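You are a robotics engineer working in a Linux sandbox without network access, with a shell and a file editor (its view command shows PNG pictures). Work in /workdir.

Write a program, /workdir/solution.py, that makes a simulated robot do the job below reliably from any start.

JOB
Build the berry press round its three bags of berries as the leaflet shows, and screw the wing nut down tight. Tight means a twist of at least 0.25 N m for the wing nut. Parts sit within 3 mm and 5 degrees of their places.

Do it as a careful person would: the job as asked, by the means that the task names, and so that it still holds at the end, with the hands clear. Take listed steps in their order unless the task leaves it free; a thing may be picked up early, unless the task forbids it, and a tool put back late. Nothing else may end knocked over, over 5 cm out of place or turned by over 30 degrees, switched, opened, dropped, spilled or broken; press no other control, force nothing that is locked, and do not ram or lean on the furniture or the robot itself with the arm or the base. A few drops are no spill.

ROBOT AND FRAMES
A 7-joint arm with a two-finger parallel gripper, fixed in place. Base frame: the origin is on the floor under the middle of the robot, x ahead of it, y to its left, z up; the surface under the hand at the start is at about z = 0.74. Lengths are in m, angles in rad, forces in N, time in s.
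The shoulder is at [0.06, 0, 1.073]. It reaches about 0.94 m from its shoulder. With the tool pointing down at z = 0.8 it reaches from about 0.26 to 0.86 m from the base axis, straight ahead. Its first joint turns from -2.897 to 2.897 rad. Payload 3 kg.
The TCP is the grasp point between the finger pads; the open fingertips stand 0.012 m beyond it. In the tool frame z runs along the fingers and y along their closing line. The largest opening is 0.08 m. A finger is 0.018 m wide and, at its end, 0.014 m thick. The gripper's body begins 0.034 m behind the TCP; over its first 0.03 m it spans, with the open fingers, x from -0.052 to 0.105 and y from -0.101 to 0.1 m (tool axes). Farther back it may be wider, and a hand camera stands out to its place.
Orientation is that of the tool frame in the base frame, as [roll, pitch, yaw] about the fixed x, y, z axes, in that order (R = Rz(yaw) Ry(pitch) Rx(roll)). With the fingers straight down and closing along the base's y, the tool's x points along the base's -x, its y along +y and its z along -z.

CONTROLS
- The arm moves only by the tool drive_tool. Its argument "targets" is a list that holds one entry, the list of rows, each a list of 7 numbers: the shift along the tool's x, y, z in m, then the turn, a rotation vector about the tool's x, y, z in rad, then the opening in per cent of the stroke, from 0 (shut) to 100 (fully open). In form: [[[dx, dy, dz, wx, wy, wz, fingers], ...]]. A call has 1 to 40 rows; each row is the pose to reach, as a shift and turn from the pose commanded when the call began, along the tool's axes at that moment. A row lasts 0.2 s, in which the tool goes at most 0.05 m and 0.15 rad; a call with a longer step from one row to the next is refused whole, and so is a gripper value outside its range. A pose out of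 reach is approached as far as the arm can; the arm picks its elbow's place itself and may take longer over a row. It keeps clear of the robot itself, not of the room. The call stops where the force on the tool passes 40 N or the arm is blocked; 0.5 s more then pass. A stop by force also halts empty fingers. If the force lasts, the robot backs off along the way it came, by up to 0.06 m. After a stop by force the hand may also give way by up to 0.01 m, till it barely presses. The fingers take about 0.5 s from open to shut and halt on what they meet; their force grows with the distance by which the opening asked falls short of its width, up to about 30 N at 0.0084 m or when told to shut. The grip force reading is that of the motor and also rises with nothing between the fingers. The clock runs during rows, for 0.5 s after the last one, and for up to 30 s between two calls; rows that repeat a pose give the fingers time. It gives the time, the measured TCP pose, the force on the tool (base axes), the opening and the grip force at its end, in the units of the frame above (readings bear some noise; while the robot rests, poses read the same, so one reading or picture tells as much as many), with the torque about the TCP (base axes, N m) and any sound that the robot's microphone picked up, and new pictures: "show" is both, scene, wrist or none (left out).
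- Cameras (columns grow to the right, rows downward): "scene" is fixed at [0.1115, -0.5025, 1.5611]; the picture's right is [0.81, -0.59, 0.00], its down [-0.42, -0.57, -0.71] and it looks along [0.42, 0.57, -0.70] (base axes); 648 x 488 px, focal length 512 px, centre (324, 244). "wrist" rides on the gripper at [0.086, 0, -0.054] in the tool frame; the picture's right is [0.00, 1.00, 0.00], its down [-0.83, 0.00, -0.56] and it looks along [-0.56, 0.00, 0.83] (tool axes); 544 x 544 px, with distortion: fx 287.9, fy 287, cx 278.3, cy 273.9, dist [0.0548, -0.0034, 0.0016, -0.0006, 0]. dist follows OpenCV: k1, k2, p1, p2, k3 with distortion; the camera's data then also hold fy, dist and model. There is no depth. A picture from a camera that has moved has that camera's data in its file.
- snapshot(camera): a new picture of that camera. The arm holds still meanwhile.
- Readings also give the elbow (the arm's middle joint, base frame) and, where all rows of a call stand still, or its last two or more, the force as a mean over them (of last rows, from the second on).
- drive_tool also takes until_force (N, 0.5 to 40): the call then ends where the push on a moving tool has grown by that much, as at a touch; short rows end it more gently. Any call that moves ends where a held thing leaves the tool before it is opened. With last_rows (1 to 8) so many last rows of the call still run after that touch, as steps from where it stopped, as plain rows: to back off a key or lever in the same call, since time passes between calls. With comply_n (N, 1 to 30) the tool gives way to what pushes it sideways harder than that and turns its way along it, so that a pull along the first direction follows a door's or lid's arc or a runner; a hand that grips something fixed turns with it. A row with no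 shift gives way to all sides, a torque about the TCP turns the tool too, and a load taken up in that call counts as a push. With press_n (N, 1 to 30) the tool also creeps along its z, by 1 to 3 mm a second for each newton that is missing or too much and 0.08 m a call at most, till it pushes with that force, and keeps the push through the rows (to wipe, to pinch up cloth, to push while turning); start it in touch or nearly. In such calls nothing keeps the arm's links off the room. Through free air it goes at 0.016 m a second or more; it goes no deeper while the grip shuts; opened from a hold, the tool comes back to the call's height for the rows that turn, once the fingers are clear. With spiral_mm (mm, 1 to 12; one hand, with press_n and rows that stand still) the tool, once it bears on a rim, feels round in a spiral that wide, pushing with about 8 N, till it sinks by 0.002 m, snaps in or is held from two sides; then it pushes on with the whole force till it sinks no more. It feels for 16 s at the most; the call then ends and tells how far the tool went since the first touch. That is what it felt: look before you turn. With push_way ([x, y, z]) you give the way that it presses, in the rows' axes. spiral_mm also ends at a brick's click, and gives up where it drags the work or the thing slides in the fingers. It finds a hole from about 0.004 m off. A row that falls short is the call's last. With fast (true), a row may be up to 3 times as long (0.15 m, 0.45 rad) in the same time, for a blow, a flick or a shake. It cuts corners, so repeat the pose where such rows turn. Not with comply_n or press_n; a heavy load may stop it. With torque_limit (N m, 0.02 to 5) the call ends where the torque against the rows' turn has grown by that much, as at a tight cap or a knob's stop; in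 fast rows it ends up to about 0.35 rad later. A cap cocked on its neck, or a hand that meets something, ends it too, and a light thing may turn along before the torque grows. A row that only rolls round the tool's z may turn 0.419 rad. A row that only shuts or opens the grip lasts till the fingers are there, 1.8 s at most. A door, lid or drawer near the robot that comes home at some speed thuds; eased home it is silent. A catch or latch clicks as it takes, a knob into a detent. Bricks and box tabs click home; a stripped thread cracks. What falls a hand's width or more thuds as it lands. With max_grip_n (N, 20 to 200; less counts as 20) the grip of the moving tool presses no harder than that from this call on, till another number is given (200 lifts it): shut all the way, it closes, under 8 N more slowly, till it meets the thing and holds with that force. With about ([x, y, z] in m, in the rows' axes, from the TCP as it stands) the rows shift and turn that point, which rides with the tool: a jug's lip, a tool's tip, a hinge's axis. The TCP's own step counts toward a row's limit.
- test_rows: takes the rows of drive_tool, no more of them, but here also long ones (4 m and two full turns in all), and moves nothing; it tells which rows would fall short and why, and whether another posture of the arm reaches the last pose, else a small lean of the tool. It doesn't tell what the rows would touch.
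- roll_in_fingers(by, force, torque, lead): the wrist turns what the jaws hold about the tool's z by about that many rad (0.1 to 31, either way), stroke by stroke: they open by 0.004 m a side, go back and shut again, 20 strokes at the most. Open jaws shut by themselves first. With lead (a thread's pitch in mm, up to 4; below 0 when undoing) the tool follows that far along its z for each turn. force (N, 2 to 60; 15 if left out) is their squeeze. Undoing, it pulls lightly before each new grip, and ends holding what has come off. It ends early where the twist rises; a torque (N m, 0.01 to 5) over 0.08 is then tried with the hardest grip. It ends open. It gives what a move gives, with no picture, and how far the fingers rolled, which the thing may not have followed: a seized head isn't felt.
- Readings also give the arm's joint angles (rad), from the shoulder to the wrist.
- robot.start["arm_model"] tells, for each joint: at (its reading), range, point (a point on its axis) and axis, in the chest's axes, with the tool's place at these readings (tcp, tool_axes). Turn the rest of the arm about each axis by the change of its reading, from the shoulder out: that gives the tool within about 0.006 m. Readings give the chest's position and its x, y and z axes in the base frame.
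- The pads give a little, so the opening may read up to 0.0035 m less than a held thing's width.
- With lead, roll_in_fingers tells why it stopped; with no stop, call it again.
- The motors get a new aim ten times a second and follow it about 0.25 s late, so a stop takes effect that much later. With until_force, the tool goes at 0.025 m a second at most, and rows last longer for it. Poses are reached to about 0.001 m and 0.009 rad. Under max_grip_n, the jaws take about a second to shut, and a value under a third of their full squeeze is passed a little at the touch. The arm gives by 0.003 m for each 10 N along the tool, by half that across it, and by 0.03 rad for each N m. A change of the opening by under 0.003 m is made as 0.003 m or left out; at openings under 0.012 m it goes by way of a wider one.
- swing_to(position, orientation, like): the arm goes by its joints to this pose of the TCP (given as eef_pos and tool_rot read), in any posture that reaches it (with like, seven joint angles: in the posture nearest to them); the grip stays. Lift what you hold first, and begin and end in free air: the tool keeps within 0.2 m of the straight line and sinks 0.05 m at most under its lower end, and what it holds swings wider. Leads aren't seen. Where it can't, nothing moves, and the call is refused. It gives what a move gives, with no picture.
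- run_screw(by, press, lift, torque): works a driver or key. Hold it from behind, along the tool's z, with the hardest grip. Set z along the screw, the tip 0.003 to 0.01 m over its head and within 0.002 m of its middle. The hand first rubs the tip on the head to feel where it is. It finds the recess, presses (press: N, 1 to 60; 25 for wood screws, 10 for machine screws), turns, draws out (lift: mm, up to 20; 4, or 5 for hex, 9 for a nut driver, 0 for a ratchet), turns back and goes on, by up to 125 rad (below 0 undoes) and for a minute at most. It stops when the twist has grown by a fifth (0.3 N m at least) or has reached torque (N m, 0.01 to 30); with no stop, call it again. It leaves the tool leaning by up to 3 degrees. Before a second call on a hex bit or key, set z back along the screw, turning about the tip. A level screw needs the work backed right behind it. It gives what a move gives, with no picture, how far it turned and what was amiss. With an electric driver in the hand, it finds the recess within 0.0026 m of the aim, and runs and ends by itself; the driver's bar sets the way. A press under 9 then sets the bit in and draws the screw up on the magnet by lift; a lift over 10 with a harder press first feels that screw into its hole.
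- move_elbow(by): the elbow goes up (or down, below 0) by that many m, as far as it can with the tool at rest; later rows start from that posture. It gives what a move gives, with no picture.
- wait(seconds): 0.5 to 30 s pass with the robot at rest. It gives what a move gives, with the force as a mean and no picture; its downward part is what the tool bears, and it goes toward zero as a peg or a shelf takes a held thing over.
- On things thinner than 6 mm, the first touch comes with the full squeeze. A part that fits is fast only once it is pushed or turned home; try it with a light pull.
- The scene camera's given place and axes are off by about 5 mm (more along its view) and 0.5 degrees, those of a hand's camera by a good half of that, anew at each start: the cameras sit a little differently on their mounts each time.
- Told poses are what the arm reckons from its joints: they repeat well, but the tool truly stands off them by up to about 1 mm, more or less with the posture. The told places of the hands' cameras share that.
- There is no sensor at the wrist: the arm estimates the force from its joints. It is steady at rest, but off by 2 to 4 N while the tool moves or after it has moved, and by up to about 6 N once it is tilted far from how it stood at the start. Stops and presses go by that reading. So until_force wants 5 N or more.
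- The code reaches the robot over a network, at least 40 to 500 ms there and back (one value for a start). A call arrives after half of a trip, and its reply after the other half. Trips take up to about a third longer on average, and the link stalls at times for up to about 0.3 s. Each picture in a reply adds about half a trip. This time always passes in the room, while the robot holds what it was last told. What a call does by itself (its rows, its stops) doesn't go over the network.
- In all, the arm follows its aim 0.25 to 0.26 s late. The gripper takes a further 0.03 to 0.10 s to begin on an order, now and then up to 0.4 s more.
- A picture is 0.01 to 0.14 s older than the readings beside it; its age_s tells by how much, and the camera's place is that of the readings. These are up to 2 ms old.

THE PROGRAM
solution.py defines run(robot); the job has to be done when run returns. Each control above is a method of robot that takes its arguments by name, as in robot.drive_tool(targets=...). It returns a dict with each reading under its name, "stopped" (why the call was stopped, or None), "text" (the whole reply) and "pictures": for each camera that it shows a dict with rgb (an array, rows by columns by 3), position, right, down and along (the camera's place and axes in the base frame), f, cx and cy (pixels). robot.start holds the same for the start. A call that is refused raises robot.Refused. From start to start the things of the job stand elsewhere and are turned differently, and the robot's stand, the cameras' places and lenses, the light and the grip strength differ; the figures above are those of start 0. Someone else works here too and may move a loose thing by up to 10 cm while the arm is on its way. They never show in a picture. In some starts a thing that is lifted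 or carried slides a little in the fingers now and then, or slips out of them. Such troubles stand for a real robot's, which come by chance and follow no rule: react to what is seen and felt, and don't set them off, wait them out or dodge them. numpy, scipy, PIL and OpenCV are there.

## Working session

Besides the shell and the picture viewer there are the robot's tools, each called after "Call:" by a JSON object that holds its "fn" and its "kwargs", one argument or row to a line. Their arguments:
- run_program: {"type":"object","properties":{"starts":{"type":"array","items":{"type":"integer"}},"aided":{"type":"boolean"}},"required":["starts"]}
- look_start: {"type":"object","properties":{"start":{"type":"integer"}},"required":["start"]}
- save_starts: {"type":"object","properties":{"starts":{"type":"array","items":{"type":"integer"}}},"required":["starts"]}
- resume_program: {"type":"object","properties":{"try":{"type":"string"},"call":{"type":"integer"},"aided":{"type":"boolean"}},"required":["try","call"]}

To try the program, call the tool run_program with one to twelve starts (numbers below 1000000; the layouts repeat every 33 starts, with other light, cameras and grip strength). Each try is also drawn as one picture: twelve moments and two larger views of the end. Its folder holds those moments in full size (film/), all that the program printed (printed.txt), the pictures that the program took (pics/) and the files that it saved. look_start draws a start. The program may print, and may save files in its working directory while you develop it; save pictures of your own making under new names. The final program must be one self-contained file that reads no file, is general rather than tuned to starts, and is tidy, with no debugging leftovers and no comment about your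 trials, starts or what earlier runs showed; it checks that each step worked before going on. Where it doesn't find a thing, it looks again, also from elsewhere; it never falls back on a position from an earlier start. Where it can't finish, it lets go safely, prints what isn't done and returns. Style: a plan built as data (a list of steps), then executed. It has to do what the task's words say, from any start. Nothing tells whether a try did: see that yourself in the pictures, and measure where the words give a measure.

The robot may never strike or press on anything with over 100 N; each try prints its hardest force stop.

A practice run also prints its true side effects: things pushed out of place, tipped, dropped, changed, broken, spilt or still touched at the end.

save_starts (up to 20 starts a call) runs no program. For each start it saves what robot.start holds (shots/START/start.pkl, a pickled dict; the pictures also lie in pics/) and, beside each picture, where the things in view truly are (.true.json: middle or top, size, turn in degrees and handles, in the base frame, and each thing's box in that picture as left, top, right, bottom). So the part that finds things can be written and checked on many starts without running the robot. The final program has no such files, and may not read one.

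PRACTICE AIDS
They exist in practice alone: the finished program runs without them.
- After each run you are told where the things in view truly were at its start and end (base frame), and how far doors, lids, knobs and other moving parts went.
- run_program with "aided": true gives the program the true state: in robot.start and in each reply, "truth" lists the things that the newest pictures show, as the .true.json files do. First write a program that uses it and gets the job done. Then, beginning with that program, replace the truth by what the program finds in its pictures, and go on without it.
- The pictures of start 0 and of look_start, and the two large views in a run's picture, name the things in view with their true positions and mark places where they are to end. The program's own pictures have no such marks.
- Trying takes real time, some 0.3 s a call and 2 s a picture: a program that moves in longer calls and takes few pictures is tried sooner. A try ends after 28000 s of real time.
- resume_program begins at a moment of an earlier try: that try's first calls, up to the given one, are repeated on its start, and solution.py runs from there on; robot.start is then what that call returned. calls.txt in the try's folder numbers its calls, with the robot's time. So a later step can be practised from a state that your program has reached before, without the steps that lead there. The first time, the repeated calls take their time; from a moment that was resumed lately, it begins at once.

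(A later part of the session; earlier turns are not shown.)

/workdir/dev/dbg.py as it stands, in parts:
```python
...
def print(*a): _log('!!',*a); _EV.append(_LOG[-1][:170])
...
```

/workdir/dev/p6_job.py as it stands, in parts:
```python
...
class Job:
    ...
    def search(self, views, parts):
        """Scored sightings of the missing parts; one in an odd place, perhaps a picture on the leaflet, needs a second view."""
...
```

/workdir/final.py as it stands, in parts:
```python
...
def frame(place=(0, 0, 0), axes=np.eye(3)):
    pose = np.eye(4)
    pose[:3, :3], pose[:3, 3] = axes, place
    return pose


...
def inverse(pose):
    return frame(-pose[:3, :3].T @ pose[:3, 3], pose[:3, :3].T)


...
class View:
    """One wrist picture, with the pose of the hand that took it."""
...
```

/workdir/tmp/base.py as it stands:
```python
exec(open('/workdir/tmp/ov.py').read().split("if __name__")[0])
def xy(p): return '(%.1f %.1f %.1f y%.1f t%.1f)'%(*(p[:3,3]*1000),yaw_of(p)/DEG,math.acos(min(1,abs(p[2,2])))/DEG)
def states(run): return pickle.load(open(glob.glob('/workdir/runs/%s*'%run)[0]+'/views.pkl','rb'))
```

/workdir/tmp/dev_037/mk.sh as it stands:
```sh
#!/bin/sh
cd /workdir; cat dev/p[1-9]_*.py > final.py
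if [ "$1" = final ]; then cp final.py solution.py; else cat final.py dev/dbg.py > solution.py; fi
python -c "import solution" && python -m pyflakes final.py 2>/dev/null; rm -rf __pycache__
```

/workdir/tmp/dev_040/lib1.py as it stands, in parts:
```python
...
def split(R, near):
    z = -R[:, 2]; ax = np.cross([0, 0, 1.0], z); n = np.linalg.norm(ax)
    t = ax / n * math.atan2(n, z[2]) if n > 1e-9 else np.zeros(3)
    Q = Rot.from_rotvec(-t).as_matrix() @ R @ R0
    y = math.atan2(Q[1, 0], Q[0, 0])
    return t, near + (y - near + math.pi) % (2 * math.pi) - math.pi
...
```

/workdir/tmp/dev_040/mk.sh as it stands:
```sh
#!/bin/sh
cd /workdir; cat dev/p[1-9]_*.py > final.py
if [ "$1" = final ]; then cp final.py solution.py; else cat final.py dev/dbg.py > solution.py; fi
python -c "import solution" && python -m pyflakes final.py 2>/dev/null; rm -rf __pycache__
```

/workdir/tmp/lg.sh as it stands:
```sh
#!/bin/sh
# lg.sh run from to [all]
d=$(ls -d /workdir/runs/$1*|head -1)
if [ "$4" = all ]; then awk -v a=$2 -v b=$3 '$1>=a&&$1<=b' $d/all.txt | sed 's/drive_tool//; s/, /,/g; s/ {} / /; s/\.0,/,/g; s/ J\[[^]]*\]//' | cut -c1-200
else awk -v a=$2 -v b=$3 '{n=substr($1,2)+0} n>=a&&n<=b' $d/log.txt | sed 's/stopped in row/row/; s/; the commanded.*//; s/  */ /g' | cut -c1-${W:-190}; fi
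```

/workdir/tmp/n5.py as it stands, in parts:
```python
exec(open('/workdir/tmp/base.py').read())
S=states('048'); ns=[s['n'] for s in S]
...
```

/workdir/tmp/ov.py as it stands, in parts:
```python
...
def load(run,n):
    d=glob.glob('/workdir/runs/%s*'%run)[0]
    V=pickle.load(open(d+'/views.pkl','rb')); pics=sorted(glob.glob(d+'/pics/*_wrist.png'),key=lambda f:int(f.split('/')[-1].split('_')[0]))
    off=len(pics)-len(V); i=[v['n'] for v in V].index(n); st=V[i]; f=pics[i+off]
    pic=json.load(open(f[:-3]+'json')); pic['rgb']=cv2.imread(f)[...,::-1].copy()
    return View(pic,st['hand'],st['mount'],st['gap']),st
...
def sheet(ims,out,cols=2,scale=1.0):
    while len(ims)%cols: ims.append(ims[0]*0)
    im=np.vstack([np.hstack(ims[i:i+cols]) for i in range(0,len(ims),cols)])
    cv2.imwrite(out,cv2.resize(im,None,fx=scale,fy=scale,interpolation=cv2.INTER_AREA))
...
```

```bash
cd /workdir; W=190 tmp/lg.sh 050 400 480 | grep -v "track pan" | head -50; python - <<'E'
import pickle
print([v['n'] for v in pickle.load(open('/workdir/runs/050_start136/views.pkl','rb'))])
E
```

```text
[400 839s] tri lying nut 0.76 (563.1 -192.1 744.9 y166.7 t10.1)
[400 839s] tri lying nut 0.10 (590.8 -205.6 745.8 y-21.9 t8.2)
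[400 839s] close True lying nut (563.1 -192.1 744.9 y166.7 t10.1) hand (563.9 -190.3 844.2 y-110.8 t0.1)
[400 839s] !! found lying nut8 0.71 True (563.1 -192.1 744.9 y166.7 t10.1)
[406 859s] STEP start the wing nut on the spindle
[410 866s] close False nut (467.0 -227.0 744.0 y0.0 t0.0) hand (467.3 -226.7 838.2 y-179.9 t0.2)
[410 866s] !! start the wing nut on the spindle: the nut is not where it was seen
[416 880s] stock True pan (600.5 148.0 740.0 y174.1 t0.0) trays ['(566.2 -159.3 740.0 y-4.0 t0.0)', '(589.8 457.3 740.0 y4.6 t0.0)'] ['nut(609 -200 744)']
[420 893s] tri nut 0.28 (613.1 -194.3 743.7 y70.3 t6.9)
[420 893s] tri nut 0.20 (592.1 -204.4 734.2 y71.8 t2.7)
[420 893s] close False nut (609.2 -200.0 744.0 y81.4 t0.0) hand (608.7 -200.1 838.5 y-98.7 t0.2)
[420 893s] !! start the wing nut on the spindle: the nut is not where it was seen
[426 905s] stock True pan (600.5 148.0 740.0 y174.1 t0.0) trays ['(589.5 457.5 740.0 y4.7 t0.0)', '(566.4 -159.2 740.0 y-3.9 t0.0)'] ['lying nut10(604 -199 744)']
[430 947s] track lying nut held 0.63 n 184 [0.1 0. 0. ] [-0. 0. 0.6]
[430 947s] tri lying nut 0.76 (601.2 -197.9 745.5 y-14.7 t5.2)
[430 947s] tri lying nut 0.33 (599.2 -195.8 729.4 y151.1 t4.8)
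[430 947s] tri lying nut 0.76 (601.1 -197.9 745.5 y-14.7 t5.3)
[430 947s] close True lying nut (601.2 -197.9 745.5 y-14.7 t5.2) hand (582.2 -192.9 856.2 y166.0 t0.2)
[434 960s] tipped lying nut6 (622.4 -203.5 743.5 y-14.7 t5.2)
[438 968s] tri lying nut 0.73 (622.0 -203.0 744.5 y-14.1 t2.7)
[438 968s] tri lying nut 0.18 (648.8 -212.4 742.6 y-16.5 t3.3)
[438 968s] close True lying nut (622.8 -202.9 744.0 y-14.3 t0.0) hand (624.4 -204.0 836.6 y-104.6 t5.3)
[447 990s] stop {'until_force': 7} [0.6268, -0.1635, 0.7682] F [-1.1, 0.6, 2.6] T [-0.04, -0.03, 0.2] gap 0.0261 row 6: touch
[450 997s] stood (626.3 -163.3 744.0 y156.1 t0.0)
[454 1004s] track lying nut held 0.75 n 183 [0. 0.4 0. ] [ 0. 0. -0.]
[454 1004s] tri lying nut 0.72 (625.9 -163.4 744.9 y156.8 t1.5)
[454 1004s] tri lying nut 0.30 (623.3 -169.8 739.3 y12.0 t4.4)
[454 1004s] tri lying nut 0.72 (625.9 -163.4 744.9 y156.8 t1.4)
[454 1004s] close True lying nut (626.1 -163.8 744.0 y156.1 t0.0) hand (650.8 -173.6 850.5 y156.0 t0.2)
[458 1017s] tipped nut (599.6 -152.0 744.0 y-113.9 t0.0)
[462 1025s] tri nut 0.76 (600.1 -152.4 743.2 y66.1 t0.2)
[462 1025s] tri nut 0.21 (602.9 -153.7 720.2 y72.2 t2.7)
[462 1025s] close True nut (600.2 -151.8 744.0 y-113.9 t0.0) hand (599.7 -152.0 838.1 y66.1 t0.1)
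[469 1043s] track nut held 0.64 n 117 [ 0.4 0.2 -0.4] [0.1 0.2 0.3]
[469 1043s] held (0.5 0.1 23.9 y-179.7 t0.2)
[472 1046s] stop {'until_force': 9.0} [0.6001, 0.1481, 0.9524] F [-1.1, 1.8, 1.0] T [-0.26, 0.19, 0.08] gap 0.0304 row 9: touch
[472 1049s] in (0.4 0.2 10.4 y-0.1 t0.1) F [-1.1, 1.8, 1.0]
[476 1057s] track nut 0.87 n 145 [ 0. -0.1 -0.1] [-0.5 -0.6 0.2]
[476 1057s] STEP let go
[477 1059s] !! The press is built and the wing nut is tight.
[396, 398, 400, 406, 408, 410, 412, 414, 416, 418, 420, 422, 424, 426, 428, 430, 436, 438, 452, 454, 460, 462, 469, 476]
```

```bash
cd /workdir && rm -rf tmp/dev_050 && cp -r dev tmp/dev_050 && dev/mk.sh final && sed -n 262,300p dev/p6_job.py && python - <<'E'
import ast,re,collections
s=open('/workdir/solution.py').read(); t=ast.parse(s)
names=collections.Counter(re.findall(r'[A-Za-z_][A-Za-z_0-9]*',s))
defs=set()
for n in ast.walk(t):
    if isinstance(n,(ast.FunctionDef,ast.ClassDef)): defs.add(n.name)
    if isinstance(n,ast.Name) and isinstance(n.ctx,ast.Store): defs.add(n.id)
    if isinstance(n,ast.Attribute) and isinstance(n.ctx,ast.Store): defs.add(n.attr)
    if isinstance(n,ast.arg): defs.add(n.arg)
print('used once:',[d for d in defs if names[d]<2])
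print('lines',s.count('\n'),'longest',max(map(len,s.split('\n'))))
print([l for l in s.split('\n') if re.search(r'open\(|pickle|truth|debug|trial|print\(|TODO',l)])
E
```

```text
    def pan_among(self, views, sigma=RESTING):
        """The pan's pose as seen best, wherever it stands in the views."""
        found = []
        for view in views:
            found += sightings(view, PAN, TABLE, view.eye, 0.3, self.in_hand(), 4, sigma)
            if self.built:
                riders = [(t.part.shape, t.pose) for t in self.built]
                guesses = [pose for _, pose in found]
                if any(shape is HOOP for shape, _ in riders):
                    guesses += sweep(view, HOOP, TABLE + 133.5 * MM, view.eye, 0.3, 2)
                found = [self.loaded_pan(view, guess, riders) for guess in guesses]
        score, pose = max(found, key=lambda sighting: sighting[0], default=(0.0, None))
        return at_height(pose, TABLE) if score > 0.5 else None

    def loaded_pan(self, view, guess, riders):
        """Fits the pan at a guessed place, with what is built on it, over all its turns."""
        fits = []
        for yaw in yaw_of(self.pan) + span(45 * DEG, 3 * DEG):
            pose = upright(*guess[:2, 3], TABLE, yaw)
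            things = [(PAN, pose)] + [(shape, pose @ seat) for shape, seat in riders]
            seen = [(view.edges(shape, place, things + self.in_hand()), place) for shape, place in things]
            fits.append((sum(len(edges) * view.scores(edges, place, view.soft) for edges, place in seen), pose, things))
        _, pose, things = max(fits, key=lambda fit: fit[0])
        return track(view, PAN, pose, things[1:] + self.in_hand(), NUDGES, RESTING)[::-1]

    def take_stock(self, views, fallen):
        """Lists the trays and the loose parts anew; tells whether all were found."""
        trays = [sighting for view in views for sighting in sightings(view, TRAY, TABLE, view.eye, 0.25, self.press(), 3)]
        self.trays, self.loose = [], list(fallen)
        for score, pose in sorted(trays, key=lambda sighting: -sighting[0]):
            if score > 0.45 and all(apart(pose, tray) > 0.27 for tray in self.trays):
                self.trays.append(turned_like(pose, upright(), math.pi))
        found = self.in_slots(views) + self.search(views, ON_TRAYS)
        self.accept([(score, thing) for score, thing in found if self.tray_under(thing.pose) is not None])
        self.accept(found + self.search(views, (STAVES, TOPPLED, *TUMBLED)))
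        return not any(self.missing(part) for part in PARTS)

    def missing(self, part):
used once: ['run']
lines 1686 longest 144
['            print(f"{name}: {trouble}")', '    print("Not done: " + "; ".join(name for name, *_ in left) if left else "The press is built and the wing nut is tight.")']
```

Call:
{"fn": "run_program", "kwargs": {
  "starts": [137,138,139,140,141,142,143,144,145,146,147,148]
}}

```text
start 137: the program ran to its end; ended at 916 s after 485 calls; force stops 0; side effects: none; picture: runs/051_start137/film.png
truly, at the start (base frame, m): berry press pan middle [0.59, 0.202, 0.837], turned 101.0 degrees; muslin berry bag middle [0.751, 0.581, 0.783], turned -90.0 degrees; muslin berry bag middle [0.751, 0.491, 0.783], turned -90.0 degrees; muslin berry bag middle [0.75, 0.401, 0.783], turned -90.0 degrees; press stave middle [0.571, 0.592, 0.801], turned -90.0 degrees; press stave middle [0.571, 0.542, 0.801], turned -90.0 degrees; press stave middle [0.571, 0.492, 0.801], turned -90.0 degrees; press stave middle [0.57, 0.442, 0.801], turned -90.0 degrees; press stave middle [0.57, 0.392, 0.801], turned -90.0 degrees; press stave middle [0.656, 0.591, 0.801], turned -90.0 degrees; press stave middle [0.656, 0.541, 0.801], turned -90.0 degrees; press stave middle [0.656, 0.491, 0.801], turned -90.0 degrees; press stave middle [0.655, 0.441, 0.801], turned -90.0 degrees; press stave middle [0.655, 0.391, 0.801], turned -90.0 degrees; basket hoop middle [0.7, -0.082, 0.754], turned -84.0 degrees; pressing board middle [0.539, -0.081, 0.758], turned -84.0 degrees
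truly, at the end (base frame, m): berry press pan middle [0.59, 0.202, 0.837], turned 101.0 degrees; muslin berry bag middle [0.541, 0.192, 0.815], turned -69.0 degrees; muslin berry bag middle [0.6, 0.173, 0.815], turned 75.0 degrees; press stave middle [0.568, 0.13, 0.833], turned -97.0 degrees; press stave middle [0.507, 0.185, 0.833], turned -169.0 degrees; press stave middle [0.542, 0.26, 0.833], turned -61.0 degrees; press stave middle [0.623, 0.251, 0.833], turned -133.0 degrees; press stave middle [0.644, 0.213, 0.833], turned -169.0 degrees; press stave middle [0.639, 0.17, 0.833], turned 155.0 degrees; press stave middle [0.609, 0.14, 0.834], turned -61.0 degrees; press stave middle [0.528, 0.148, 0.833], turned -133.0 degrees; press stave middle [0.512, 0.228, 0.833], turned -24.0 degrees; press stave middle [0.584, 0.268, 0.833], turned -97.0 degrees; basket hoop middle [0.576, 0.199, 0.884], turned -82.0 degrees; pressing board middle [0.576, 0.2, 0.868], turned -79.0 degrees; pressing block middle [0.576, 0.2, 0.897], turned -83.0 degrees
start the wing nut on the spindle: the nut is not where it was seen
The press is built and the wing nut is tight.

start 138: the program ran to its end; ended at 2862 s after 899 calls; force stops 0; side effects: none; picture: runs/051_start138/film.png
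truly, at the start (base frame, m): berry press pan middle [0.541, 0.258, 0.837], turned -84.0 degrees; muslin berry bag middle [0.706, 0.627, 0.783], turned -89.0 degrees; muslin berry bag middle [0.707, 0.537, 0.783], turned -89.0 degrees; muslin berry bag middle [0.708, 0.447, 0.783], turned -89.0 degrees; press stave middle [0.526, 0.635, 0.801], turned -89.0 degrees; press stave middle [0.527, 0.585, 0.801], turned -89.0 degrees; press stave middle [0.527, 0.535, 0.801], turned -89.0 degrees; press stave middle [0.528, 0.485, 0.801], turned -89.0 degrees; press stave middle [0.528, 0.435, 0.801], turned -89.0 degrees; press stave middle [0.611, 0.636, 0.801], turned -89.0 degrees; press stave middle [0.612, 0.586, 0.801], turned -89.0 degrees; press stave middle [0.612, 0.536, 0.801], turned -89.0 degrees; press stave middle [0.613, 0.486, 0.801], turned -89.0 degrees; press stave middle [0.613, 0.436, 0.801], turned -89.0 degrees; basket hoop middle [0.67, -0.01, 0.754], turned -92.0 degrees; pressing board middle [0.511, 0.012, 0.758], turned -92.0 degrees
truly, at the end (base frame, m): berry press pan middle [0.541, 0.258, 0.837], turned -84.0 degrees; muslin berry bag middle [0.542, 0.229, 0.815], turned -101.0 degrees; muslin berry bag middle [0.59, 0.264, 0.815], turned 106.0 degrees; muslin berry bag middle [0.535, 0.288, 0.815], turned 17.0 degrees; press stave middle [0.608, 0.306, 0.833], turned -138.0 degrees; press stave middle [0.616, 0.224, 0.833], turned -31.0 degrees; press stave middle [0.584, 0.195, 0.833], turned -65.0 degrees; press stave middle [0.503, 0.213, 0.833], turned -138.0 degrees; press stave middle [0.486, 0.253, 0.833], turned -174.0 degrees; press stave middle [0.527, 0.324, 0.833], turned -66.0 degrees; press stave middle [0.57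, 0.328, 0.833], turned -102.0 degrees; press stave middle [0.625, 0.267, 0.833], turned 7.0 degrees; press stave middle [0.581, 0.223, 0.83], turned 125.0 degrees; press stave middle [0.54, 0.188, 0.834], turned -102.0 degrees; basket hoop middle [0.67, -0.01, 0.754], turned -92.0 degrees; pressing board middle [0.511, 0.012, 0.758], turned -92.0 degrees
stand bag 2 between the ribs: the bag slipped out of the fingers
stand stave 5 in its socket: the stave slipped out of the fingers
stand stave 5 in its socket: the stave is not where it was seen
stand stave 5 in its socket: the stave is not where it was seen
stand stave 5 in its socket: the stave is not where it was seen
stand stave 5 in its socket: the stave does not go into its place
stand stave 5 in its socket: the stave does not go into its place
stand stave 5 in its socket: the stave does not go into its place
stand stave 5 in its socket: the stave does not go into its place
stand stave 5 in its socket: the stave does not sit in its place
stand stave 10 in its socket: no stave is to be seen
stand stave 10 in its socket: no stave is to be seen
stand stave 10 in its socket: no stave is to be seen
stand stave 10 in its socket: no stave is to be seen
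stand stave 10 in its socket: no stave is to be seen
stand stave 10 in its socket: no stave is to be seen
stand stave 10 in its socket: no stave is to be seen
stand stave 10 in its socket: no stave is to be seen
stand stave 10 in its socket: no stave is to be seen
stand stave 10 in its socket: no stave is to be seen
Not done: stand stave 10 in its socket; leave the staves' tray where it stood; put the hoop over the staves; lay the board on the bags; put the block on the board; put the washer on the block; start the wing nut on the spindle; screw the wing nut down tight; leave the other tray where it stood

start 139: the program ran to its end; ended at 931 s after 446 calls; force stops 0; side effects: none; picture: runs/051_start139/film.png
truly, at the start (base frame, m): berry press pan middle [0.59, 0.156, 0.837], turned -100.0 degrees; muslin berry bag middle [0.691, 0.541, 0.783], turned -95.0 degrees; muslin berry bag middle [0.682, 0.451, 0.783], turned -95.0 degrees; muslin berry bag middle [0.674, 0.362, 0.783], turned -95.0 degrees; press stave middle [0.512, 0.567, 0.801], turned -95.0 degrees; press stave middle [0.508, 0.518, 0.801], turned -95.0 degrees; press stave middle [0.503, 0.468, 0.801], turned -95.0 degrees; press stave middle [0.498, 0.418, 0.801], turned -95.0 degrees; press stave middle [0.494, 0.368, 0.801], turned -95.0 degrees; press stave middle [0.597, 0.559, 0.801], turned -95.0 degrees; press stave middle [0.592, 0.51, 0.801], turned -95.0 degrees; press stave middle [0.588, 0.46, 0.801], turned -95.0 degrees; press stave middle [0.583, 0.41, 0.801], turned -95.0 degrees; press stave middle [0.578, 0.36, 0.801], turned -95.0 degrees; basket hoop middle [0.668, -0.105, 0.754], turned -90.0 degrees; pressing board middle [0.508, -0.088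, 0.758], turned -90.0 degrees
truly, at the end (base frame, m): berry press pan middle [0.59, 0.156, 0.837], turned -100.0 degrees; muslin berry bag middle [0.583, 0.127, 0.815], turned -105.0 degrees; press stave middle [0.637, 0.215, 0.833], turned -117.0 degrees; press stave middle [0.674, 0.142, 0.833], turned -10.0 degrees; press stave middle [0.615, 0.085, 0.833], turned -82.0 degrees; press stave middle [0.542, 0.123, 0.833], turned -154.0 degrees; press stave middle [0.536, 0.165, 0.833], turned 170.0 degrees; press stave middle [0.556, 0.204, 0.833], turned -46.0 degrees; press stave middle [0.595, 0.222, 0.833], turned -82.0 degrees; press stave middle [0.668, 0.185, 0.833], turned -154.0 degrees; press stave middle [0.652, 0.105, 0.834], turned -46.0 degrees; press stave middle [0.573, 0.092, 0.833], turned -118.0 degrees; basket hoop middle [0.604, 0.154, 0.884], turned -89.0 degrees; pressing board middle [0.605, 0.154, 0.868], turned -100.0 degrees; pressing block middle [0.605, 0.155, 0.897], turned -89.0 degrees; thrust washer middle [0.605, 0.154, 0.915], turned -89.0 degrees
The press is built and the wing nut is tight.

start 140: the program ran to its end; ended at 790 s after 451 calls; force stops 0; side effects: none; picture: runs/051_start140/film.png
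truly, at the start (base frame, m): berry press pan middle [0.586, 0.087, 0.837], turned -89.0 degrees; muslin berry bag middle [0.676, 0.49, 0.783], turned -88.0 degrees; muslin berry bag middle [0.68, 0.4, 0.783], turned -88.0 degrees; muslin berry bag middle [0.683, 0.31, 0.783], turned -88.0 degrees; press stave middle [0.496, 0.492, 0.801], turned -88.0 degrees; press stave middle [0.498, 0.442, 0.801], turned -88.0 degrees; press stave middle [0.5, 0.392, 0.801], turned -88.0 degrees; press stave middle [0.502, 0.343, 0.801], turned -88.0 degrees; press stave middle [0.504, 0.293, 0.801], turned -88.0 degrees; press stave middle [0.581, 0.496, 0.801], turned -88.0 degrees; press stave middle [0.583, 0.446, 0.801], turned -88.0 degrees; press stave middle [0.585, 0.396, 0.801], turned -88.0 degrees; press stave middle [0.587, 0.346, 0.801], turned -88.0 degrees; press stave middle [0.589, 0.296, 0.801], turned -88.0 degrees; basket hoop middle [0.645, -0.158, 0.754], turned -89.0 degrees; pressing board middle [0.485, -0.143, 0.758], turned -89.0 degrees
truly, at the end (base frame, m): berry press pan middle [0.586, 0.087, 0.837], turned -89.0 degrees; muslin berry bag middle [0.585, 0.057, 0.815], turned 43.0 degrees; muslin berry bag middle [0.636, 0.09, 0.815], turned -7.0 degrees; muslin berry bag middle [0.582, 0.117, 0.815], turned -27.0 degrees; press stave middle [0.622, 0.154, 0.833], turned -107.0 degrees; press stave middle [0.657, 0.048, 0.834], turned -35.0 degrees; press stave middle [0.581, 0.02, 0.833], turned -107.0 degrees; press stave middle [0.545, 0.045, 0.833], turned -143.0 degrees; press stave middle [0.531, 0.086, 0.833], turned -179.0 degrees; press stave middle [0.544, 0.127, 0.833], turned -35.0 degrees; press stave middle [0.579, 0.153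, 0.833], turned -71.0 degrees; press stave middle [0.657, 0.129, 0.833], turned -143.0 degrees; press stave middle [0.671, 0.088, 0.833], turned 1.0 degrees; press stave middle [0.624, 0.021, 0.833], turned -72.0 degrees; basket hoop middle [0.601, 0.087, 0.884], turned -87.0 degrees; pressing board middle [0.601, 0.088, 0.868], turned -89.0 degrees
The press is built and the wing nut is tight.

start 141: the program ran to its end; ended at 855 s after 444 calls; force stops 0; side effects: none; picture: runs/051_start141/film.png
truly, at the start (base frame, m): berry press pan middle [0.643, 0.068, 0.837], turned -97.0 degrees; muslin berry bag middle [0.755, 0.448, 0.783], turned -91.0 degrees; muslin berry bag middle [0.753, 0.358, 0.783], turned -91.0 degrees; muslin berry bag middle [0.752, 0.268, 0.783], turned -91.0 degrees; press stave middle [0.575, 0.461, 0.801], turned -91.0 degrees; press stave middle [0.574, 0.411, 0.801], turned -91.0 degrees; press stave middle [0.573, 0.361, 0.801], turned -91.0 degrees; press stave middle [0.572, 0.311, 0.801], turned -91.0 degrees; press stave middle [0.572, 0.261, 0.801], turned -91.0 degrees; press stave middle [0.66, 0.459, 0.801], turned -91.0 degrees; press stave middle [0.659, 0.41, 0.801], turned -91.0 degrees; press stave middle [0.658, 0.36, 0.801], turned -91.0 degrees; press stave middle [0.657, 0.31, 0.801], turned -91.0 degrees; press stave middle [0.657, 0.26, 0.801], turned -91.0 degrees; basket hoop middle [0.684, -0.197, 0.754], turned -90.0 degrees; pressing board middle [0.524, -0.18, 0.758], turned -90.0 degrees
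truly, at the end (base frame, m): berry press pan middle [0.562, 0.057, 0.837], turned -98.0 degrees; muslin berry bag middle [0.557, 0.027, 0.815], turned -19.0 degrees; press stave middle [0.639, 0.087, 0.833], turned -152.0 degrees; press stave middle [0.626, 0.007, 0.834], turned -44.0 degrees; press stave middle [0.547, -0.008, 0.833], turned -116.0 degrees; press stave middle [0.516, 0.022, 0.833], turned -152.0 degrees; press stave middle [0.508, 0.064, 0.833], turned 171.0 degrees; press stave middle [0.527, 0.104, 0.833], turned -44.0 degrees; press stave middle [0.565, 0.123, 0.833], turned -80.0 degrees; press stave middle [0.608, 0.117, 0.833], turned -116.0 degrees; press stave middle [0.646, 0.045, 0.833], turned -8.0 degrees; press stave middle [0.589, -0.015, 0.833], turned -80.0 degrees; basket hoop middle [0.578, 0.054, 0.884], turned -87.0 degrees; pressing board middle [0.578, 0.055, 0.868], turned -98.0 degrees; pressing block middle [0.578, 0.055, 0.897], turned -88.0 degrees; thrust washer middle [0.577, 0.054, 0.915], turned -82.0 degrees
The press is built and the wing nut is tight.

start 142: the program ran to its end; ended at 755 s after 441 calls; force stops 0; side effects: none; picture: runs/051_start142/film.png
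truly, at the start (base frame, m): berry press pan middle [0.668, 0.095, 0.837], turned 88.0 degrees; muslin berry bag middle [0.735, 0.504, 0.783], turned -93.0 degrees; muslin berry bag middle [0.729, 0.414, 0.783], turned -93.0 degrees; muslin berry bag middle [0.724, 0.324, 0.783], turned -93.0 degrees; press stave middle [0.556, 0.525, 0.801], turned -93.0 degrees; press stave middle [0.553, 0.475, 0.801], turned -93.0 degrees; press stave middle [0.55, 0.425, 0.801], turned -93.0 degrees; press stave middle [0.547, 0.375, 0.801], turned -93.0 degrees; press stave middle [0.544, 0.325, 0.801], turned -93.0 degrees; press stave middle [0.641, 0.52, 0.801], turned -93.0 degrees; press stave middle [0.638, 0.47, 0.801], turned -93.0 degrees; press stave middle [0.635, 0.42, 0.801], turned -93.0 degrees; press stave middle [0.632, 0.37, 0.801], turned -93.0 degrees; press stave middle [0.629, 0.32, 0.801], turned -93.0 degrees; basket hoop middle [0.691, -0.221, 0.754], turned -106.0 degrees; pressing board middle [0.542, -0.159, 0.758], turned -106.0 degrees
truly, at the end (base frame, m): berry press pan middle [0.668, 0.095, 0.837], turned 88.0 degrees; muslin berry bag middle [0.618, 0.096, 0.815], turned -86.0 degrees; muslin berry bag middle [0.67, 0.064, 0.815], turned 64.0 degrees; press stave middle [0.63, 0.03, 0.833], turned -110.0 degrees; press stave middle [0.584, 0.097, 0.833], turned 178.0 degrees; press stave middle [0.678, 0.161, 0.833], turned -110.0 degrees; press stave middle [0.712, 0.134, 0.833], turned -146.0 degrees; press stave middle [0.723, 0.092, 0.833], turned 178.0 degrees; press stave middle [0.709, 0.052, 0.833], turned -39.0 degrees; press stave middle [0.672, 0.028, 0.833], turned -75.0 degrees; press stave middle [0.596, 0.056, 0.833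], turned -146.0 degrees; press stave middle [0.6, 0.137, 0.834], turned -38.0 degrees; press stave middle [0.635, 0.162, 0.833], turned -74.0 degrees; basket hoop middle [0.654, 0.096, 0.884], turned -109.0 degrees; pressing board middle [0.654, 0.096, 0.868], turned -92.0 degrees; pressing block middle [0.653, 0.096, 0.897], turned -109.0 degrees
The press is built and the wing nut is tight.

start 143: the program ran to its end; ended at 782 s after 435 calls; force stops 0; side effects: none; picture: runs/051_start143/film.png
truly, at the start (base frame, m): berry press pan middle [0.545, 0.151, 0.837], turned -69.0 degrees; muslin berry bag middle [0.673, 0.568, 0.783], turned -87.0 degrees; muslin berry bag middle [0.678, 0.478, 0.783], turned -87.0 degrees; muslin berry bag middle [0.683, 0.388, 0.783], turned -87.0 degrees; press stave middle [0.493, 0.568, 0.801], turned -87.0 degrees; press stave middle [0.496, 0.518, 0.801], turned -87.0 degrees; press stave middle [0.498, 0.468, 0.801], turned -87.0 degrees; press stave middle [0.501, 0.418, 0.801], turned -87.0 degrees; press stave middle [0.504, 0.368, 0.801], turned -87.0 degrees; press stave middle [0.578, 0.572, 0.801], turned -87.0 degrees; press stave middle [0.58, 0.522, 0.801], turned -87.0 degrees; press stave middle [0.583, 0.473, 0.801], turned -87.0 degrees; press stave middle [0.586, 0.423, 0.801], turned -87.0 degrees; press stave middle [0.589, 0.373, 0.801], turned -87.0 degrees; basket hoop middle [0.631, -0.13, 0.754], turned -88.0 degrees; pressing board middle [0.47, -0.118, 0.758], turned -88.0 degrees
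truly, at the end (base frame, m): berry press pan middle [0.545, 0.151, 0.837], turned -69.0 degrees; muslin berry bag middle [0.553, 0.122, 0.815], turned 4.0 degrees; muslin berry bag middle [0.532, 0.178, 0.815], turned 34.0 degrees; press stave middle [0.555, 0.226, 0.833], turned -87.0 degrees; press stave middle [0.624, 0.181, 0.833], turned -159.0 degrees; press stave middle [0.562, 0.086, 0.833], turned -87.0 degrees; press stave middle [0.521, 0.097, 0.833], turned -123.0 degrees; press stave middle [0.494, 0.131, 0.833], turned -159.0 degrees; press stave middle [0.493, 0.174, 0.834], turned -15.0 degrees; press stave middle [0.515, 0.211, 0.833], turned -51.0 degrees; press stave middle [0.597, 0.214, 0.833], turned -124.0 degrees; press stave middle [0.627, 0.138, 0.833], turned -15.0 degrees; press stave middle [0.603, 0.102, 0.833], turned 129.0 degrees; basket hoop middle [0.558, 0.156, 0.884], turned -88.0 degrees; pressing board middle [0.559, 0.156, 0.868], turned -69.0 degrees; pressing block middle [0.559, 0.156, 0.897], turned -87.0 degrees
The press is built and the wing nut is tight.

start 144: the program ran to its end; ended at 913 s after 460 calls; force stops 0; side effects: none; picture: runs/051_start144/film.png
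truly, at the start (base frame, m): berry press pan middle [0.568, 0.082, 0.837], turned 93.0 degrees; muslin berry bag middle [0.705, 0.489, 0.783], turned -91.0 degrees; muslin berry bag middle [0.704, 0.399, 0.783], turned -91.0 degrees; muslin berry bag middle [0.702, 0.309, 0.783], turned -91.0 degrees; press stave middle [0.525, 0.502, 0.801], turned -91.0 degrees; press stave middle [0.524, 0.452, 0.801], turned -91.0 degrees; press stave middle [0.524, 0.402, 0.801], turned -91.0 degrees; press stave middle [0.523, 0.352, 0.801], turned -91.0 degrees; press stave middle [0.522, 0.302, 0.801], turned -91.0 degrees; press stave middle [0.61, 0.5, 0.801], turned -91.0 degrees; press stave middle [0.609, 0.45, 0.801], turned -91.0 degrees; press stave middle [0.609, 0.4, 0.801], turned -91.0 degrees; press stave middle [0.608, 0.35, 0.801], turned -91.0 degrees; press stave middle [0.607, 0.3, 0.801], turned -91.0 degrees; basket hoop middle [0.649, -0.215, 0.754], turned -97.0 degrees; pressing board middle [0.492, -0.18, 0.758], turned -97.0 degrees
truly, at the end (base frame, m): berry press pan middle [0.569, 0.082, 0.837], turned 92.0 degrees; muslin berry bag middle [0.569, 0.113, 0.815], turned 179.0 degrees; muslin berry bag middle [0.518, 0.08, 0.815], turned -76.0 degrees; press stave middle [0.535, 0.014, 0.833], turned -106.0 degrees; press stave middle [0.497, 0.119, 0.834], turned -34.0 degrees; press stave middle [0.572, 0.148, 0.833], turned -106.0 degrees; press stave middle [0.608, 0.124, 0.833], turned -142.0 degrees; press stave middle [0.623, 0.084, 0.833], turned -178.0 degrees; press stave middle [0.612, 0.042, 0.833], turned -34.0 degrees; press stave middle [0.578, 0.016, 0.833], turned -70.0 degrees; press stave middle [0.499, 0.038, 0.833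], turned -142.0 degrees; press stave middle [0.484, 0.078, 0.833], turned -178.0 degrees; press stave middle [0.529, 0.147, 0.833], turned -70.0 degrees; basket hoop middle [0.555, 0.081, 0.884], turned -96.0 degrees; pressing board middle [0.554, 0.082, 0.868], turned -88.0 degrees; pressing block middle [0.553, 0.082, 0.897], turned -94.0 degrees
stand bag 2 between the ribs: the bag slipped out of the fingers
put the hoop over the staves: the hoop slipped out of the fingers
The press is built and the wing nut is tight.

start 145: the program ran to its end; ended at 753 s after 362 calls; force stops 1, the hardest at 61 N; side effects: none; picture: runs/051_start145/film.png
truly, at the start (base frame, m): berry press pan middle [0.532, 0.157, 0.837], turned -7.0 degrees; muslin berry bag middle [0.71, 0.545, 0.783], turned -90.0 degrees; muslin berry bag middle [0.71, 0.455, 0.783], turned -90.0 degrees; muslin berry bag middle [0.71, 0.365, 0.783], turned -90.0 degrees; press stave middle [0.53, 0.555, 0.801], turned -90.0 degrees; press stave middle [0.53, 0.505, 0.801], turned -90.0 degrees; press stave middle [0.53, 0.455, 0.801], turned -90.0 degrees; press stave middle [0.53, 0.405, 0.801], turned -90.0 degrees; press stave middle [0.53, 0.355, 0.801], turned -90.0 degrees; press stave middle [0.615, 0.555, 0.801], turned -90.0 degrees; press stave middle [0.615, 0.505, 0.801], turned -90.0 degrees; press stave middle [0.615, 0.455, 0.801], turned -90.0 degrees; press stave middle [0.615, 0.405, 0.801], turned -90.0 degrees; press stave middle [0.615, 0.355, 0.801], turned -90.0 degrees; basket hoop middle [0.632, -0.106, 0.754], turned -80.0 degrees; pressing board middle [0.471, -0.117, 0.758], turned -80.0 degrees
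truly, at the end (base frame, m): berry press pan middle [0.532, 0.157, 0.837], turned -7.0 degrees; muslin berry bag middle [0.561, 0.152, 0.815], turned 54.0 degrees; muslin berry bag middle [0.537, 0.207, 0.815], turned -128.0 degrees; muslin berry bag middle [0.502, 0.16, 0.815], turned -40.0 degrees; press stave middle [0.47, 0.202, 0.833], turned -25.0 degrees; press stave middle [0.543, 0.242, 0.833], turned -97.0 degrees; press stave middle [0.597, 0.143, 0.833], turned -25.0 degrees; press stave middle [0.567, 0.111, 0.833], turned 119.0 degrees; press stave middle [0.525, 0.103, 0.833], turned -97.0 degrees; press stave middle [0.486, 0.121, 0.833], turned -133.0 degrees; press stave middle [0.465, 0.159, 0.833], turned -170.0 degrees; press stave middle [0.5, 0.234, 0.833], turned -61.0 degrees; press stave middle [0.581, 0.223, 0.833], turned -133.0 degrees; press stave middle [0.602, 0.185, 0.833], turned -169.0 degrees; basket hoop middle [0.649, -0.125, 0.754], turned -62.0 degrees; pressing board middle [0.471, -0.117, 0.758], turned -80.0 degrees
stand stave 2 in its socket: the stave slipped out of the fingers
put the hoop over the staves: the hoop slipped out of the fingers
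put the hoop over the staves: the hoop is not where it was seen
put the hoop over the staves: the hoop is not where it was seen
put the hoop over the staves: the fingers missed the hoop
put the hoop over the staves: the arm was stopped: stopped in row 16: the force on the tool passed its limit at 61 N (the readings are from after the stop); the commanded pose is now the measured one
put the hoop over the staves: the fingers missed the hoop
put the hoop over the staves: the fingers missed the hoop
put the hoop over the staves: the fingers missed the hoop
put the hoop over the staves: the fingers missed the hoop
put the hoop over the staves: the fingers missed the hoop
Not done: put the hoop over the staves; lay the board on the bags; put the block on the board; put the washer on the block; start the wing nut on the spindle; screw the wing nut down tight; leave the other tray where it stood

start 146: the program ran to its end; ended at 1753 s after 554 calls; force stops 0; side effects: none; picture: runs/051_start146/film.png
truly, at the start (base frame, m): berry press pan middle [0.552, 0.139, 0.837], turned -78.0 degrees; muslin berry bag middle [0.698, 0.531, 0.783], turned -95.0 degrees; muslin berry bag middle [0.69, 0.442, 0.783], turned -95.0 degrees; muslin berry bag middle [0.682, 0.352, 0.783], turned -95.0 degrees; press stave middle [0.52, 0.557, 0.801], turned -95.0 degrees; press stave middle [0.515, 0.507, 0.801], turned -95.0 degrees; press stave middle [0.511, 0.457, 0.801], turned -95.0 degrees; press stave middle [0.507, 0.408, 0.801], turned -95.0 degrees; press stave middle [0.502, 0.358, 0.801], turned -95.0 degrees; press stave middle [0.605, 0.55, 0.801], turned -95.0 degrees; press stave middle [0.6, 0.5, 0.801], turned -95.0 degrees; press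 stave middle [0.596, 0.45, 0.801], turned -95.0 degrees; press stave middle [0.591, 0.4, 0.801], turned -95.0 degrees; press stave middle [0.587, 0.35, 0.801], turned -95.0 degrees; basket hoop middle [0.632, -0.148, 0.754], turned -80.0 degrees; pressing board middle [0.471, -0.159, 0.758], turned -80.0 degrees
truly, at the end (base frame, m): berry press pan middle [0.552, 0.139, 0.837], turned -78.0 degrees; muslin berry bag middle [0.557, 0.11, 0.815], turned -3.0 degrees; muslin berry bag middle [0.601, 0.151, 0.815], turned 167.0 degrees; muslin berry bag middle [0.543, 0.169, 0.815], turned -23.0 degrees; press stave middle [0.574, 0.212, 0.833], turned -96.0 degrees; press stave middle [0.635, 0.157, 0.833], turned -168.0 degrees; press stave middle [0.603, 0.082, 0.833], turned 120.0 degrees; press stave middle [0.52, 0.091, 0.833], turned -132.0 degrees; press stave middle [0.498, 0.128, 0.833], turned -168.0 degrees; press stave middle [0.532, 0.203, 0.833], turned 120.0 degrees; press stave middle [0.281, 0.476, 0.745], turned -25.0 degrees; press stave middle [0.614, 0.195, 0.833], turned -132.0 degrees; press stave middle [0.631, 0.115, 0.833], turned -24.0 degrees; press stave middle [0.56, 0.073, 0.833], turned -96.0 degrees; basket hoop middle [0.632, -0.148, 0.754], turned -80.0 degrees; pressing board middle [0.471, -0.159, 0.758], turned -80.0 degrees
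stand stave 1 in its socket: the stave slipped out of the fingers
stand stave 9 in its socket: the stave slipped out of the fingers
stand stave 9 in its socket: the stave is not where it was seen
stand stave 10 in its socket: the stave is not where it was seen
stand stave 10 in its socket: no stave is to be seen
stand stave 10 in its socket: no stave is to be seen
stand stave 10 in its socket: no stave is to be seen
stand stave 10 in its socket: no stave is to be seen
stand stave 10 in its socket: no stave is to be seen
stand stave 10 in its socket: no stave is to be seen
stand stave 10 in its socket: no stave is to be seen
stand stave 10 in its socket: no stave is to be seen
stand stave 10 in its socket: no stave is to be seen
Not done: stand stave 10 in its socket; leave the staves' tray where it stood; put the hoop over the staves; lay the board on the bags; put the block on the board; put the washer on the block; start the wing nut on the spindle; screw the wing nut down tight; leave the other tray where it stood

start 147: the program ran to its end; ended at 1203 s after 567 calls; force stops 0; side effects: none; picture: runs/051_start147/film.png
truly, at the start (base frame, m): berry press pan middle [0.667, 0.044, 0.837], turned 73.0 degrees; muslin berry bag middle [0.796, 0.459, 0.783], turned -91.0 degrees; muslin berry bag middle [0.795, 0.369, 0.783], turned -91.0 degrees; muslin berry bag middle [0.793, 0.279, 0.783], turned -91.0 degrees; press stave middle [0.617, 0.472, 0.801], turned -91.0 degrees; press stave middle [0.616, 0.422, 0.801], turned -91.0 degrees; press stave middle [0.615, 0.372, 0.801], turned -91.0 degrees; press stave middle [0.614, 0.322, 0.801], turned -91.0 degrees; press stave middle [0.613, 0.272, 0.801], turned -91.0 degrees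; press stave middle [0.702, 0.471, 0.801], turned -91.0 degrees; press stave middle [0.701, 0.421, 0.801], turned -91.0 degrees; press stave middle [0.7, 0.371, 0.801], turned -91.0 degrees; press stave middle [0.699, 0.321, 0.801], turned -91.0 degrees; press stave middle [0.698, 0.271, 0.801], turned -91.0 degrees; basket hoop middle [0.753, -0.242, 0.754], turned -92.0 degrees; pressing board middle [0.594, -0.219, 0.758], turned -92.0 degrees
truly, at the end (base frame, m): berry press pan middle [0.667, 0.044, 0.837], turned 73.0 degrees; muslin berry bag middle [0.678, 0.073, 0.815], turned 142.0 degrees; muslin berry bag middle [0.62, 0.057, 0.815], turned -78.0 degrees; press stave middle [0.587, 0.025, 0.833], turned -161.0 degrees; press stave middle [0.612, 0.102, 0.834], turned -53.0 degrees; press stave middle [0.693, 0.105, 0.833], turned -125.0 degrees; press stave middle [0.719, 0.07, 0.833], turned -161.0 degrees; press stave middle [0.72, 0.028, 0.833], turned -17.0 degrees; press stave middle [0.695, -0.008, 0.833], turned 127.0 degrees; press stave middle [0.654, -0.022, 0.833], turned -89.0 degrees; press stave middle [0.613, -0.009, 0.833], turned -125.0 degrees; press stave middle [0.586, 0.069, 0.833], turned -17.0 degrees; press stave middle [0.652, 0.118, 0.833], turned -89.0 degrees; basket hoop middle [0.653, 0.047, 0.884], turned -89.0 degrees; pressing board middle [0.654, 0.048, 0.868], turned -107.0 degrees; pressing block middle [0.654, 0.048, 0.897], turned -87.0 degrees
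The press is built and the wing nut is tight.

start 148: the program ran to its end; ended at 858 s after 428 calls; force stops 0; side effects: none; picture: runs/051_start148/film.png
truly, at the start (base frame, m): berry press pan middle [0.577, 0.023, 0.837], turned -93.0 degrees; muslin berry bag middle [0.686, 0.442, 0.783], turned -96.0 degrees; muslin berry bag middle [0.677, 0.353, 0.783], turned -96.0 degrees; muslin berry bag middle [0.667, 0.263, 0.783], turned -96.0 degrees; press stave middle [0.508, 0.472, 0.801], turned -96.0 degrees; press stave middle [0.503, 0.422, 0.801], turned -96.0 degrees; press stave middle [0.498, 0.373, 0.801], turned -96.0 degrees; press stave middle [0.492, 0.323, 0.801], turned -96.0 degrees; press stave middle [0.487, 0.273, 0.801], turned -96.0 degrees; press stave middle [0.593, 0.463, 0.801], turned -96.0 degrees; press stave middle [0.588, 0.413, 0.801], turned -96.0 degrees; press stave middle [0.582, 0.363, 0.801], turned -96.0 degrees; press stave middle [0.577, 0.314, 0.801], turned -96.0 degrees; press stave middle [0.571, 0.264, 0.801], turned -96.0 degrees; basket hoop middle [0.655, -0.243, 0.754], turned -88.0 degrees; pressing board middle [0.494, -0.231, 0.758], turned -88.0 degrees
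truly, at the end (base frame, m): berry press pan middle [0.578, 0.023, 0.837], turned -93.0 degrees; muslin berry bag middle [0.577, 0.053, 0.815], turned -39.0 degrees; press stave middle [0.617, 0.087, 0.833], turned -111.0 degrees; press stave middle [0.662, 0.018, 0.833], turned 177.0 degrees; press stave middle [0.567, -0.043, 0.833], turned -111.0 degrees; press stave middle [0.534, -0.016, 0.833], turned -147.0 degrees; press stave middle [0.523, 0.026, 0.833], turned 177.0 degrees; press stave middle [0.538, 0.066, 0.833], turned -39.0 degrees; press stave middle [0.575, 0.09, 0.833], turned -75.0 degrees; press stave middle [0.651, 0.06, 0.833], turned -147.0 degrees; press stave middle [0.646, -0.02, 0.834], turned -39.0 degrees; press stave middle [0.611, -0.046, 0.833], turned 105.0 degrees; basket hoop middle [0.593, 0.021, 0.884], turned -89.0 degrees; pressing board middle [0.593, 0.023, 0.868], turned -93.0 degrees; pressing block middle [0.593, 0.022, 0.897], turned -91.0 degrees; thrust washer middle [0.593, 0.022, 0.915], turned -90.0 degrees
The press is built and the wing nut is tight.
```

```bash
cd /workdir; ls runs/051_start146 runs/051_start146/film; ls runs/051_start146/pics | wc -l; ls runs/051_start146/pics | tail -4; cat runs/051_start146/pics/$(ls runs/051_start146/pics | grep json | tail -1); head -3 runs/051_start146/calls.txt
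```

```text
runs/051_start146:
calls.txt
film
film.png
pics
printed.txt
solution.py

runs/051_start146/film:
00_0s.png
01_44s.png
02_103s.png
03_151s.png
04_239s.png
05_331s.png
06_543s.png
07_773s.png
08_987s.png
09_1193s.png
10_1514s.png
11_1753s.png
426
612_wrist.json
612_wrist.png
614_wrist.json
614_wrist.png
{"position": [0.6974, -0.2566, 1.0662], "right": [-0.9328, 0.3606, -0.0038], "down": [0.3432, 0.8911, 0.2969], "along": [0.1104, 0.2755, -0.955], "f": 287.9, "cx": 278.3, "cy": 273.9, "fy": 287.0, "dist": [0.0548, -0.0034, 0.0016, -0.0006, 0], "model": "radial", "age_s": 0.031}1 5.6 s drive_tool
2 5.7 s snapshot
3 9.1 s drive_tool
```

View /workdir/runs/051_start145/film.png

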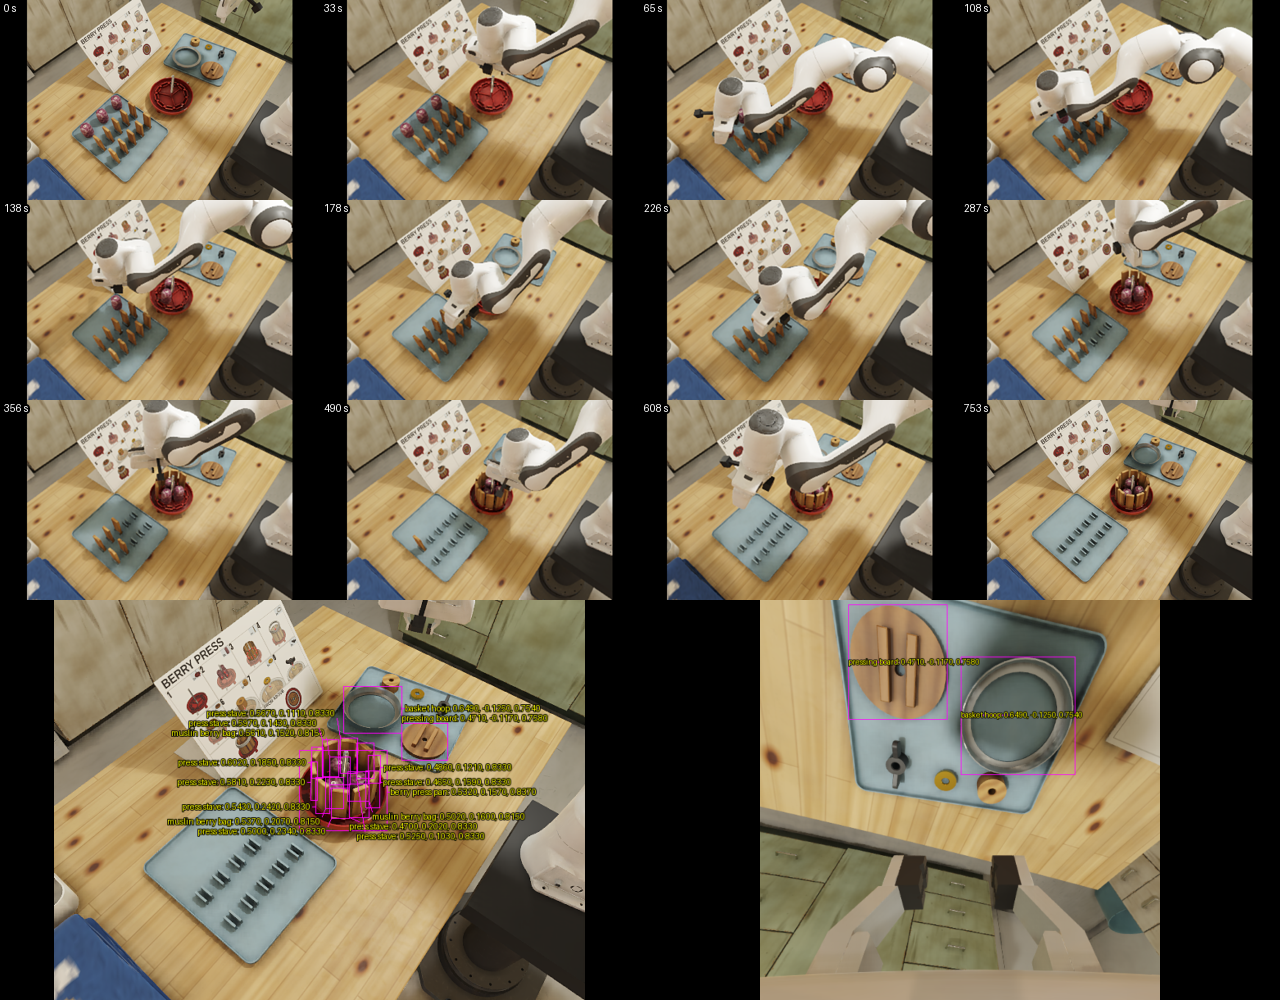

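```bash
cd /workdir && export OMP_NUM_THREADS=1 && cat > tmp/cl.py <<'E'
exec(open('/workdir/tmp/base.py').read())
_M=states('049')[0]['mount']
def pics(run):
    d=glob.glob('/workdir/runs/%s*'%run)[0]
    return {int(f.split('/')[-1].split('_')[0]):f for f in glob.glob(d+'/pics/*_wrist.png')}
def cview(run,n,gap=0.04):
    f=pics(run)[n]; pic=json.load(open(f[:-3]+'json')); pic['rgb']=cv2.imread(f)[...,::-1].copy()
    cam=frame(pic['position'],Rotation.from_matrix(np.column_stack([pic[k] for k in('right','down','along')])).as_matrix())
    m=frame((0.086,0,-0.054),Rotation.from_matrix(np.array([[0,1,0],[-0.83,0,-0.56],[-0.56,0,0.83]]).T).as_matrix())
    return View(pic,cam@inverse(m),m,gap)
def contact(run,ns,out,cols=4,scale=0.7):
    ims=[]
    for n in ns:
        im=cv2.imread(pics(run)[n]); cv2.putText(im,str(n),(8,30),0,1,(255,0,0),2); ims.append(im)
    sheet(ims,out,cols,scale)
E
python - <<'E'
exec(open('/workdir/tmp/cl.py').read())
P=sorted(pics('051_start145'))
for n in P[-34:]: print(n,xy(cview('051_start145',n).hand))
E
```

```text
283 (464.9 160.9 914.8 y100.1 t0.5)
288 (464.4 161.0 983.8 y100.1 t0.5)
291 (620.4 514.2 959.6 y-0.5 t10.0)
293 (620.6 559.4 929.1 y-0.5 t9.8)
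301 (487.5 121.1 1069.2 y-43.5 t9.9)
303 (487.6 121.9 913.5 y-43.4 t9.8)
309 (487.7 121.4 984.2 y-43.4 t9.9)
315 (657.4 -84.2 866.3 y-40.2 t0.3)
317 (687.2 -49.7 836.2 y-39.8 t0.3)
324 (652.7 -84.6 866.4 y-40.0 t0.2)
326 (681.6 -50.0 836.7 y-40.0 t0.2)
328 (580.6 -151.9 1089.2 y-38.6 t16.9)
331 (566.0 140.3 1088.9 y-6.8 t16.9)
333 (586.5 436.4 1089.0 y18.0 t17.1)
335 (670.9 -66.4 866.6 y-10.0 t0.3)
337 (663.2 -110.7 836.6 y-10.0 t0.3)
339 (579.7 -151.6 1089.1 y-38.7 t17.0)
341 (566.1 141.3 1089.3 y-7.0 t17.2)
344 (586.4 436.9 1089.0 y17.7 t16.9)
346 (676.1 -79.5 866.3 y-9.8 t0.2)
348 (668.4 -123.9 836.8 y-10.1 t0.2)
357 (579.3 -150.9 1089.5 y-39.0 t17.2)
359 (565.6 141.5 1088.7 y-7.1 t16.9)
361 (586.1 437.1 1088.3 y17.9 t16.9)
363 (601.7 -221.8 865.7 y-20.0 t0.1)
365 (616.4 -179.2 836.4 y-20.0 t0.1)
373 (525.7 -79.7 865.6 y-109.9 t0.3)
375 (568.3 -95.2 836.2 y-109.9 t0.3)
382 (521.8 -166.0 866.6 y-70.0 t0.3)
384 (564.9 -150.7 836.5 y-70.0 t0.2)
392 (595.9 -17.4 866.8 y-159.9 t0.4)
394 (611.1 -59.5 836.2 y-159.9 t0.4)
401 (530.3 -161.3 866.2 y110.0 t0.5)
403 (572.7 -146.3 836.7 y110.0 t0.2)
```

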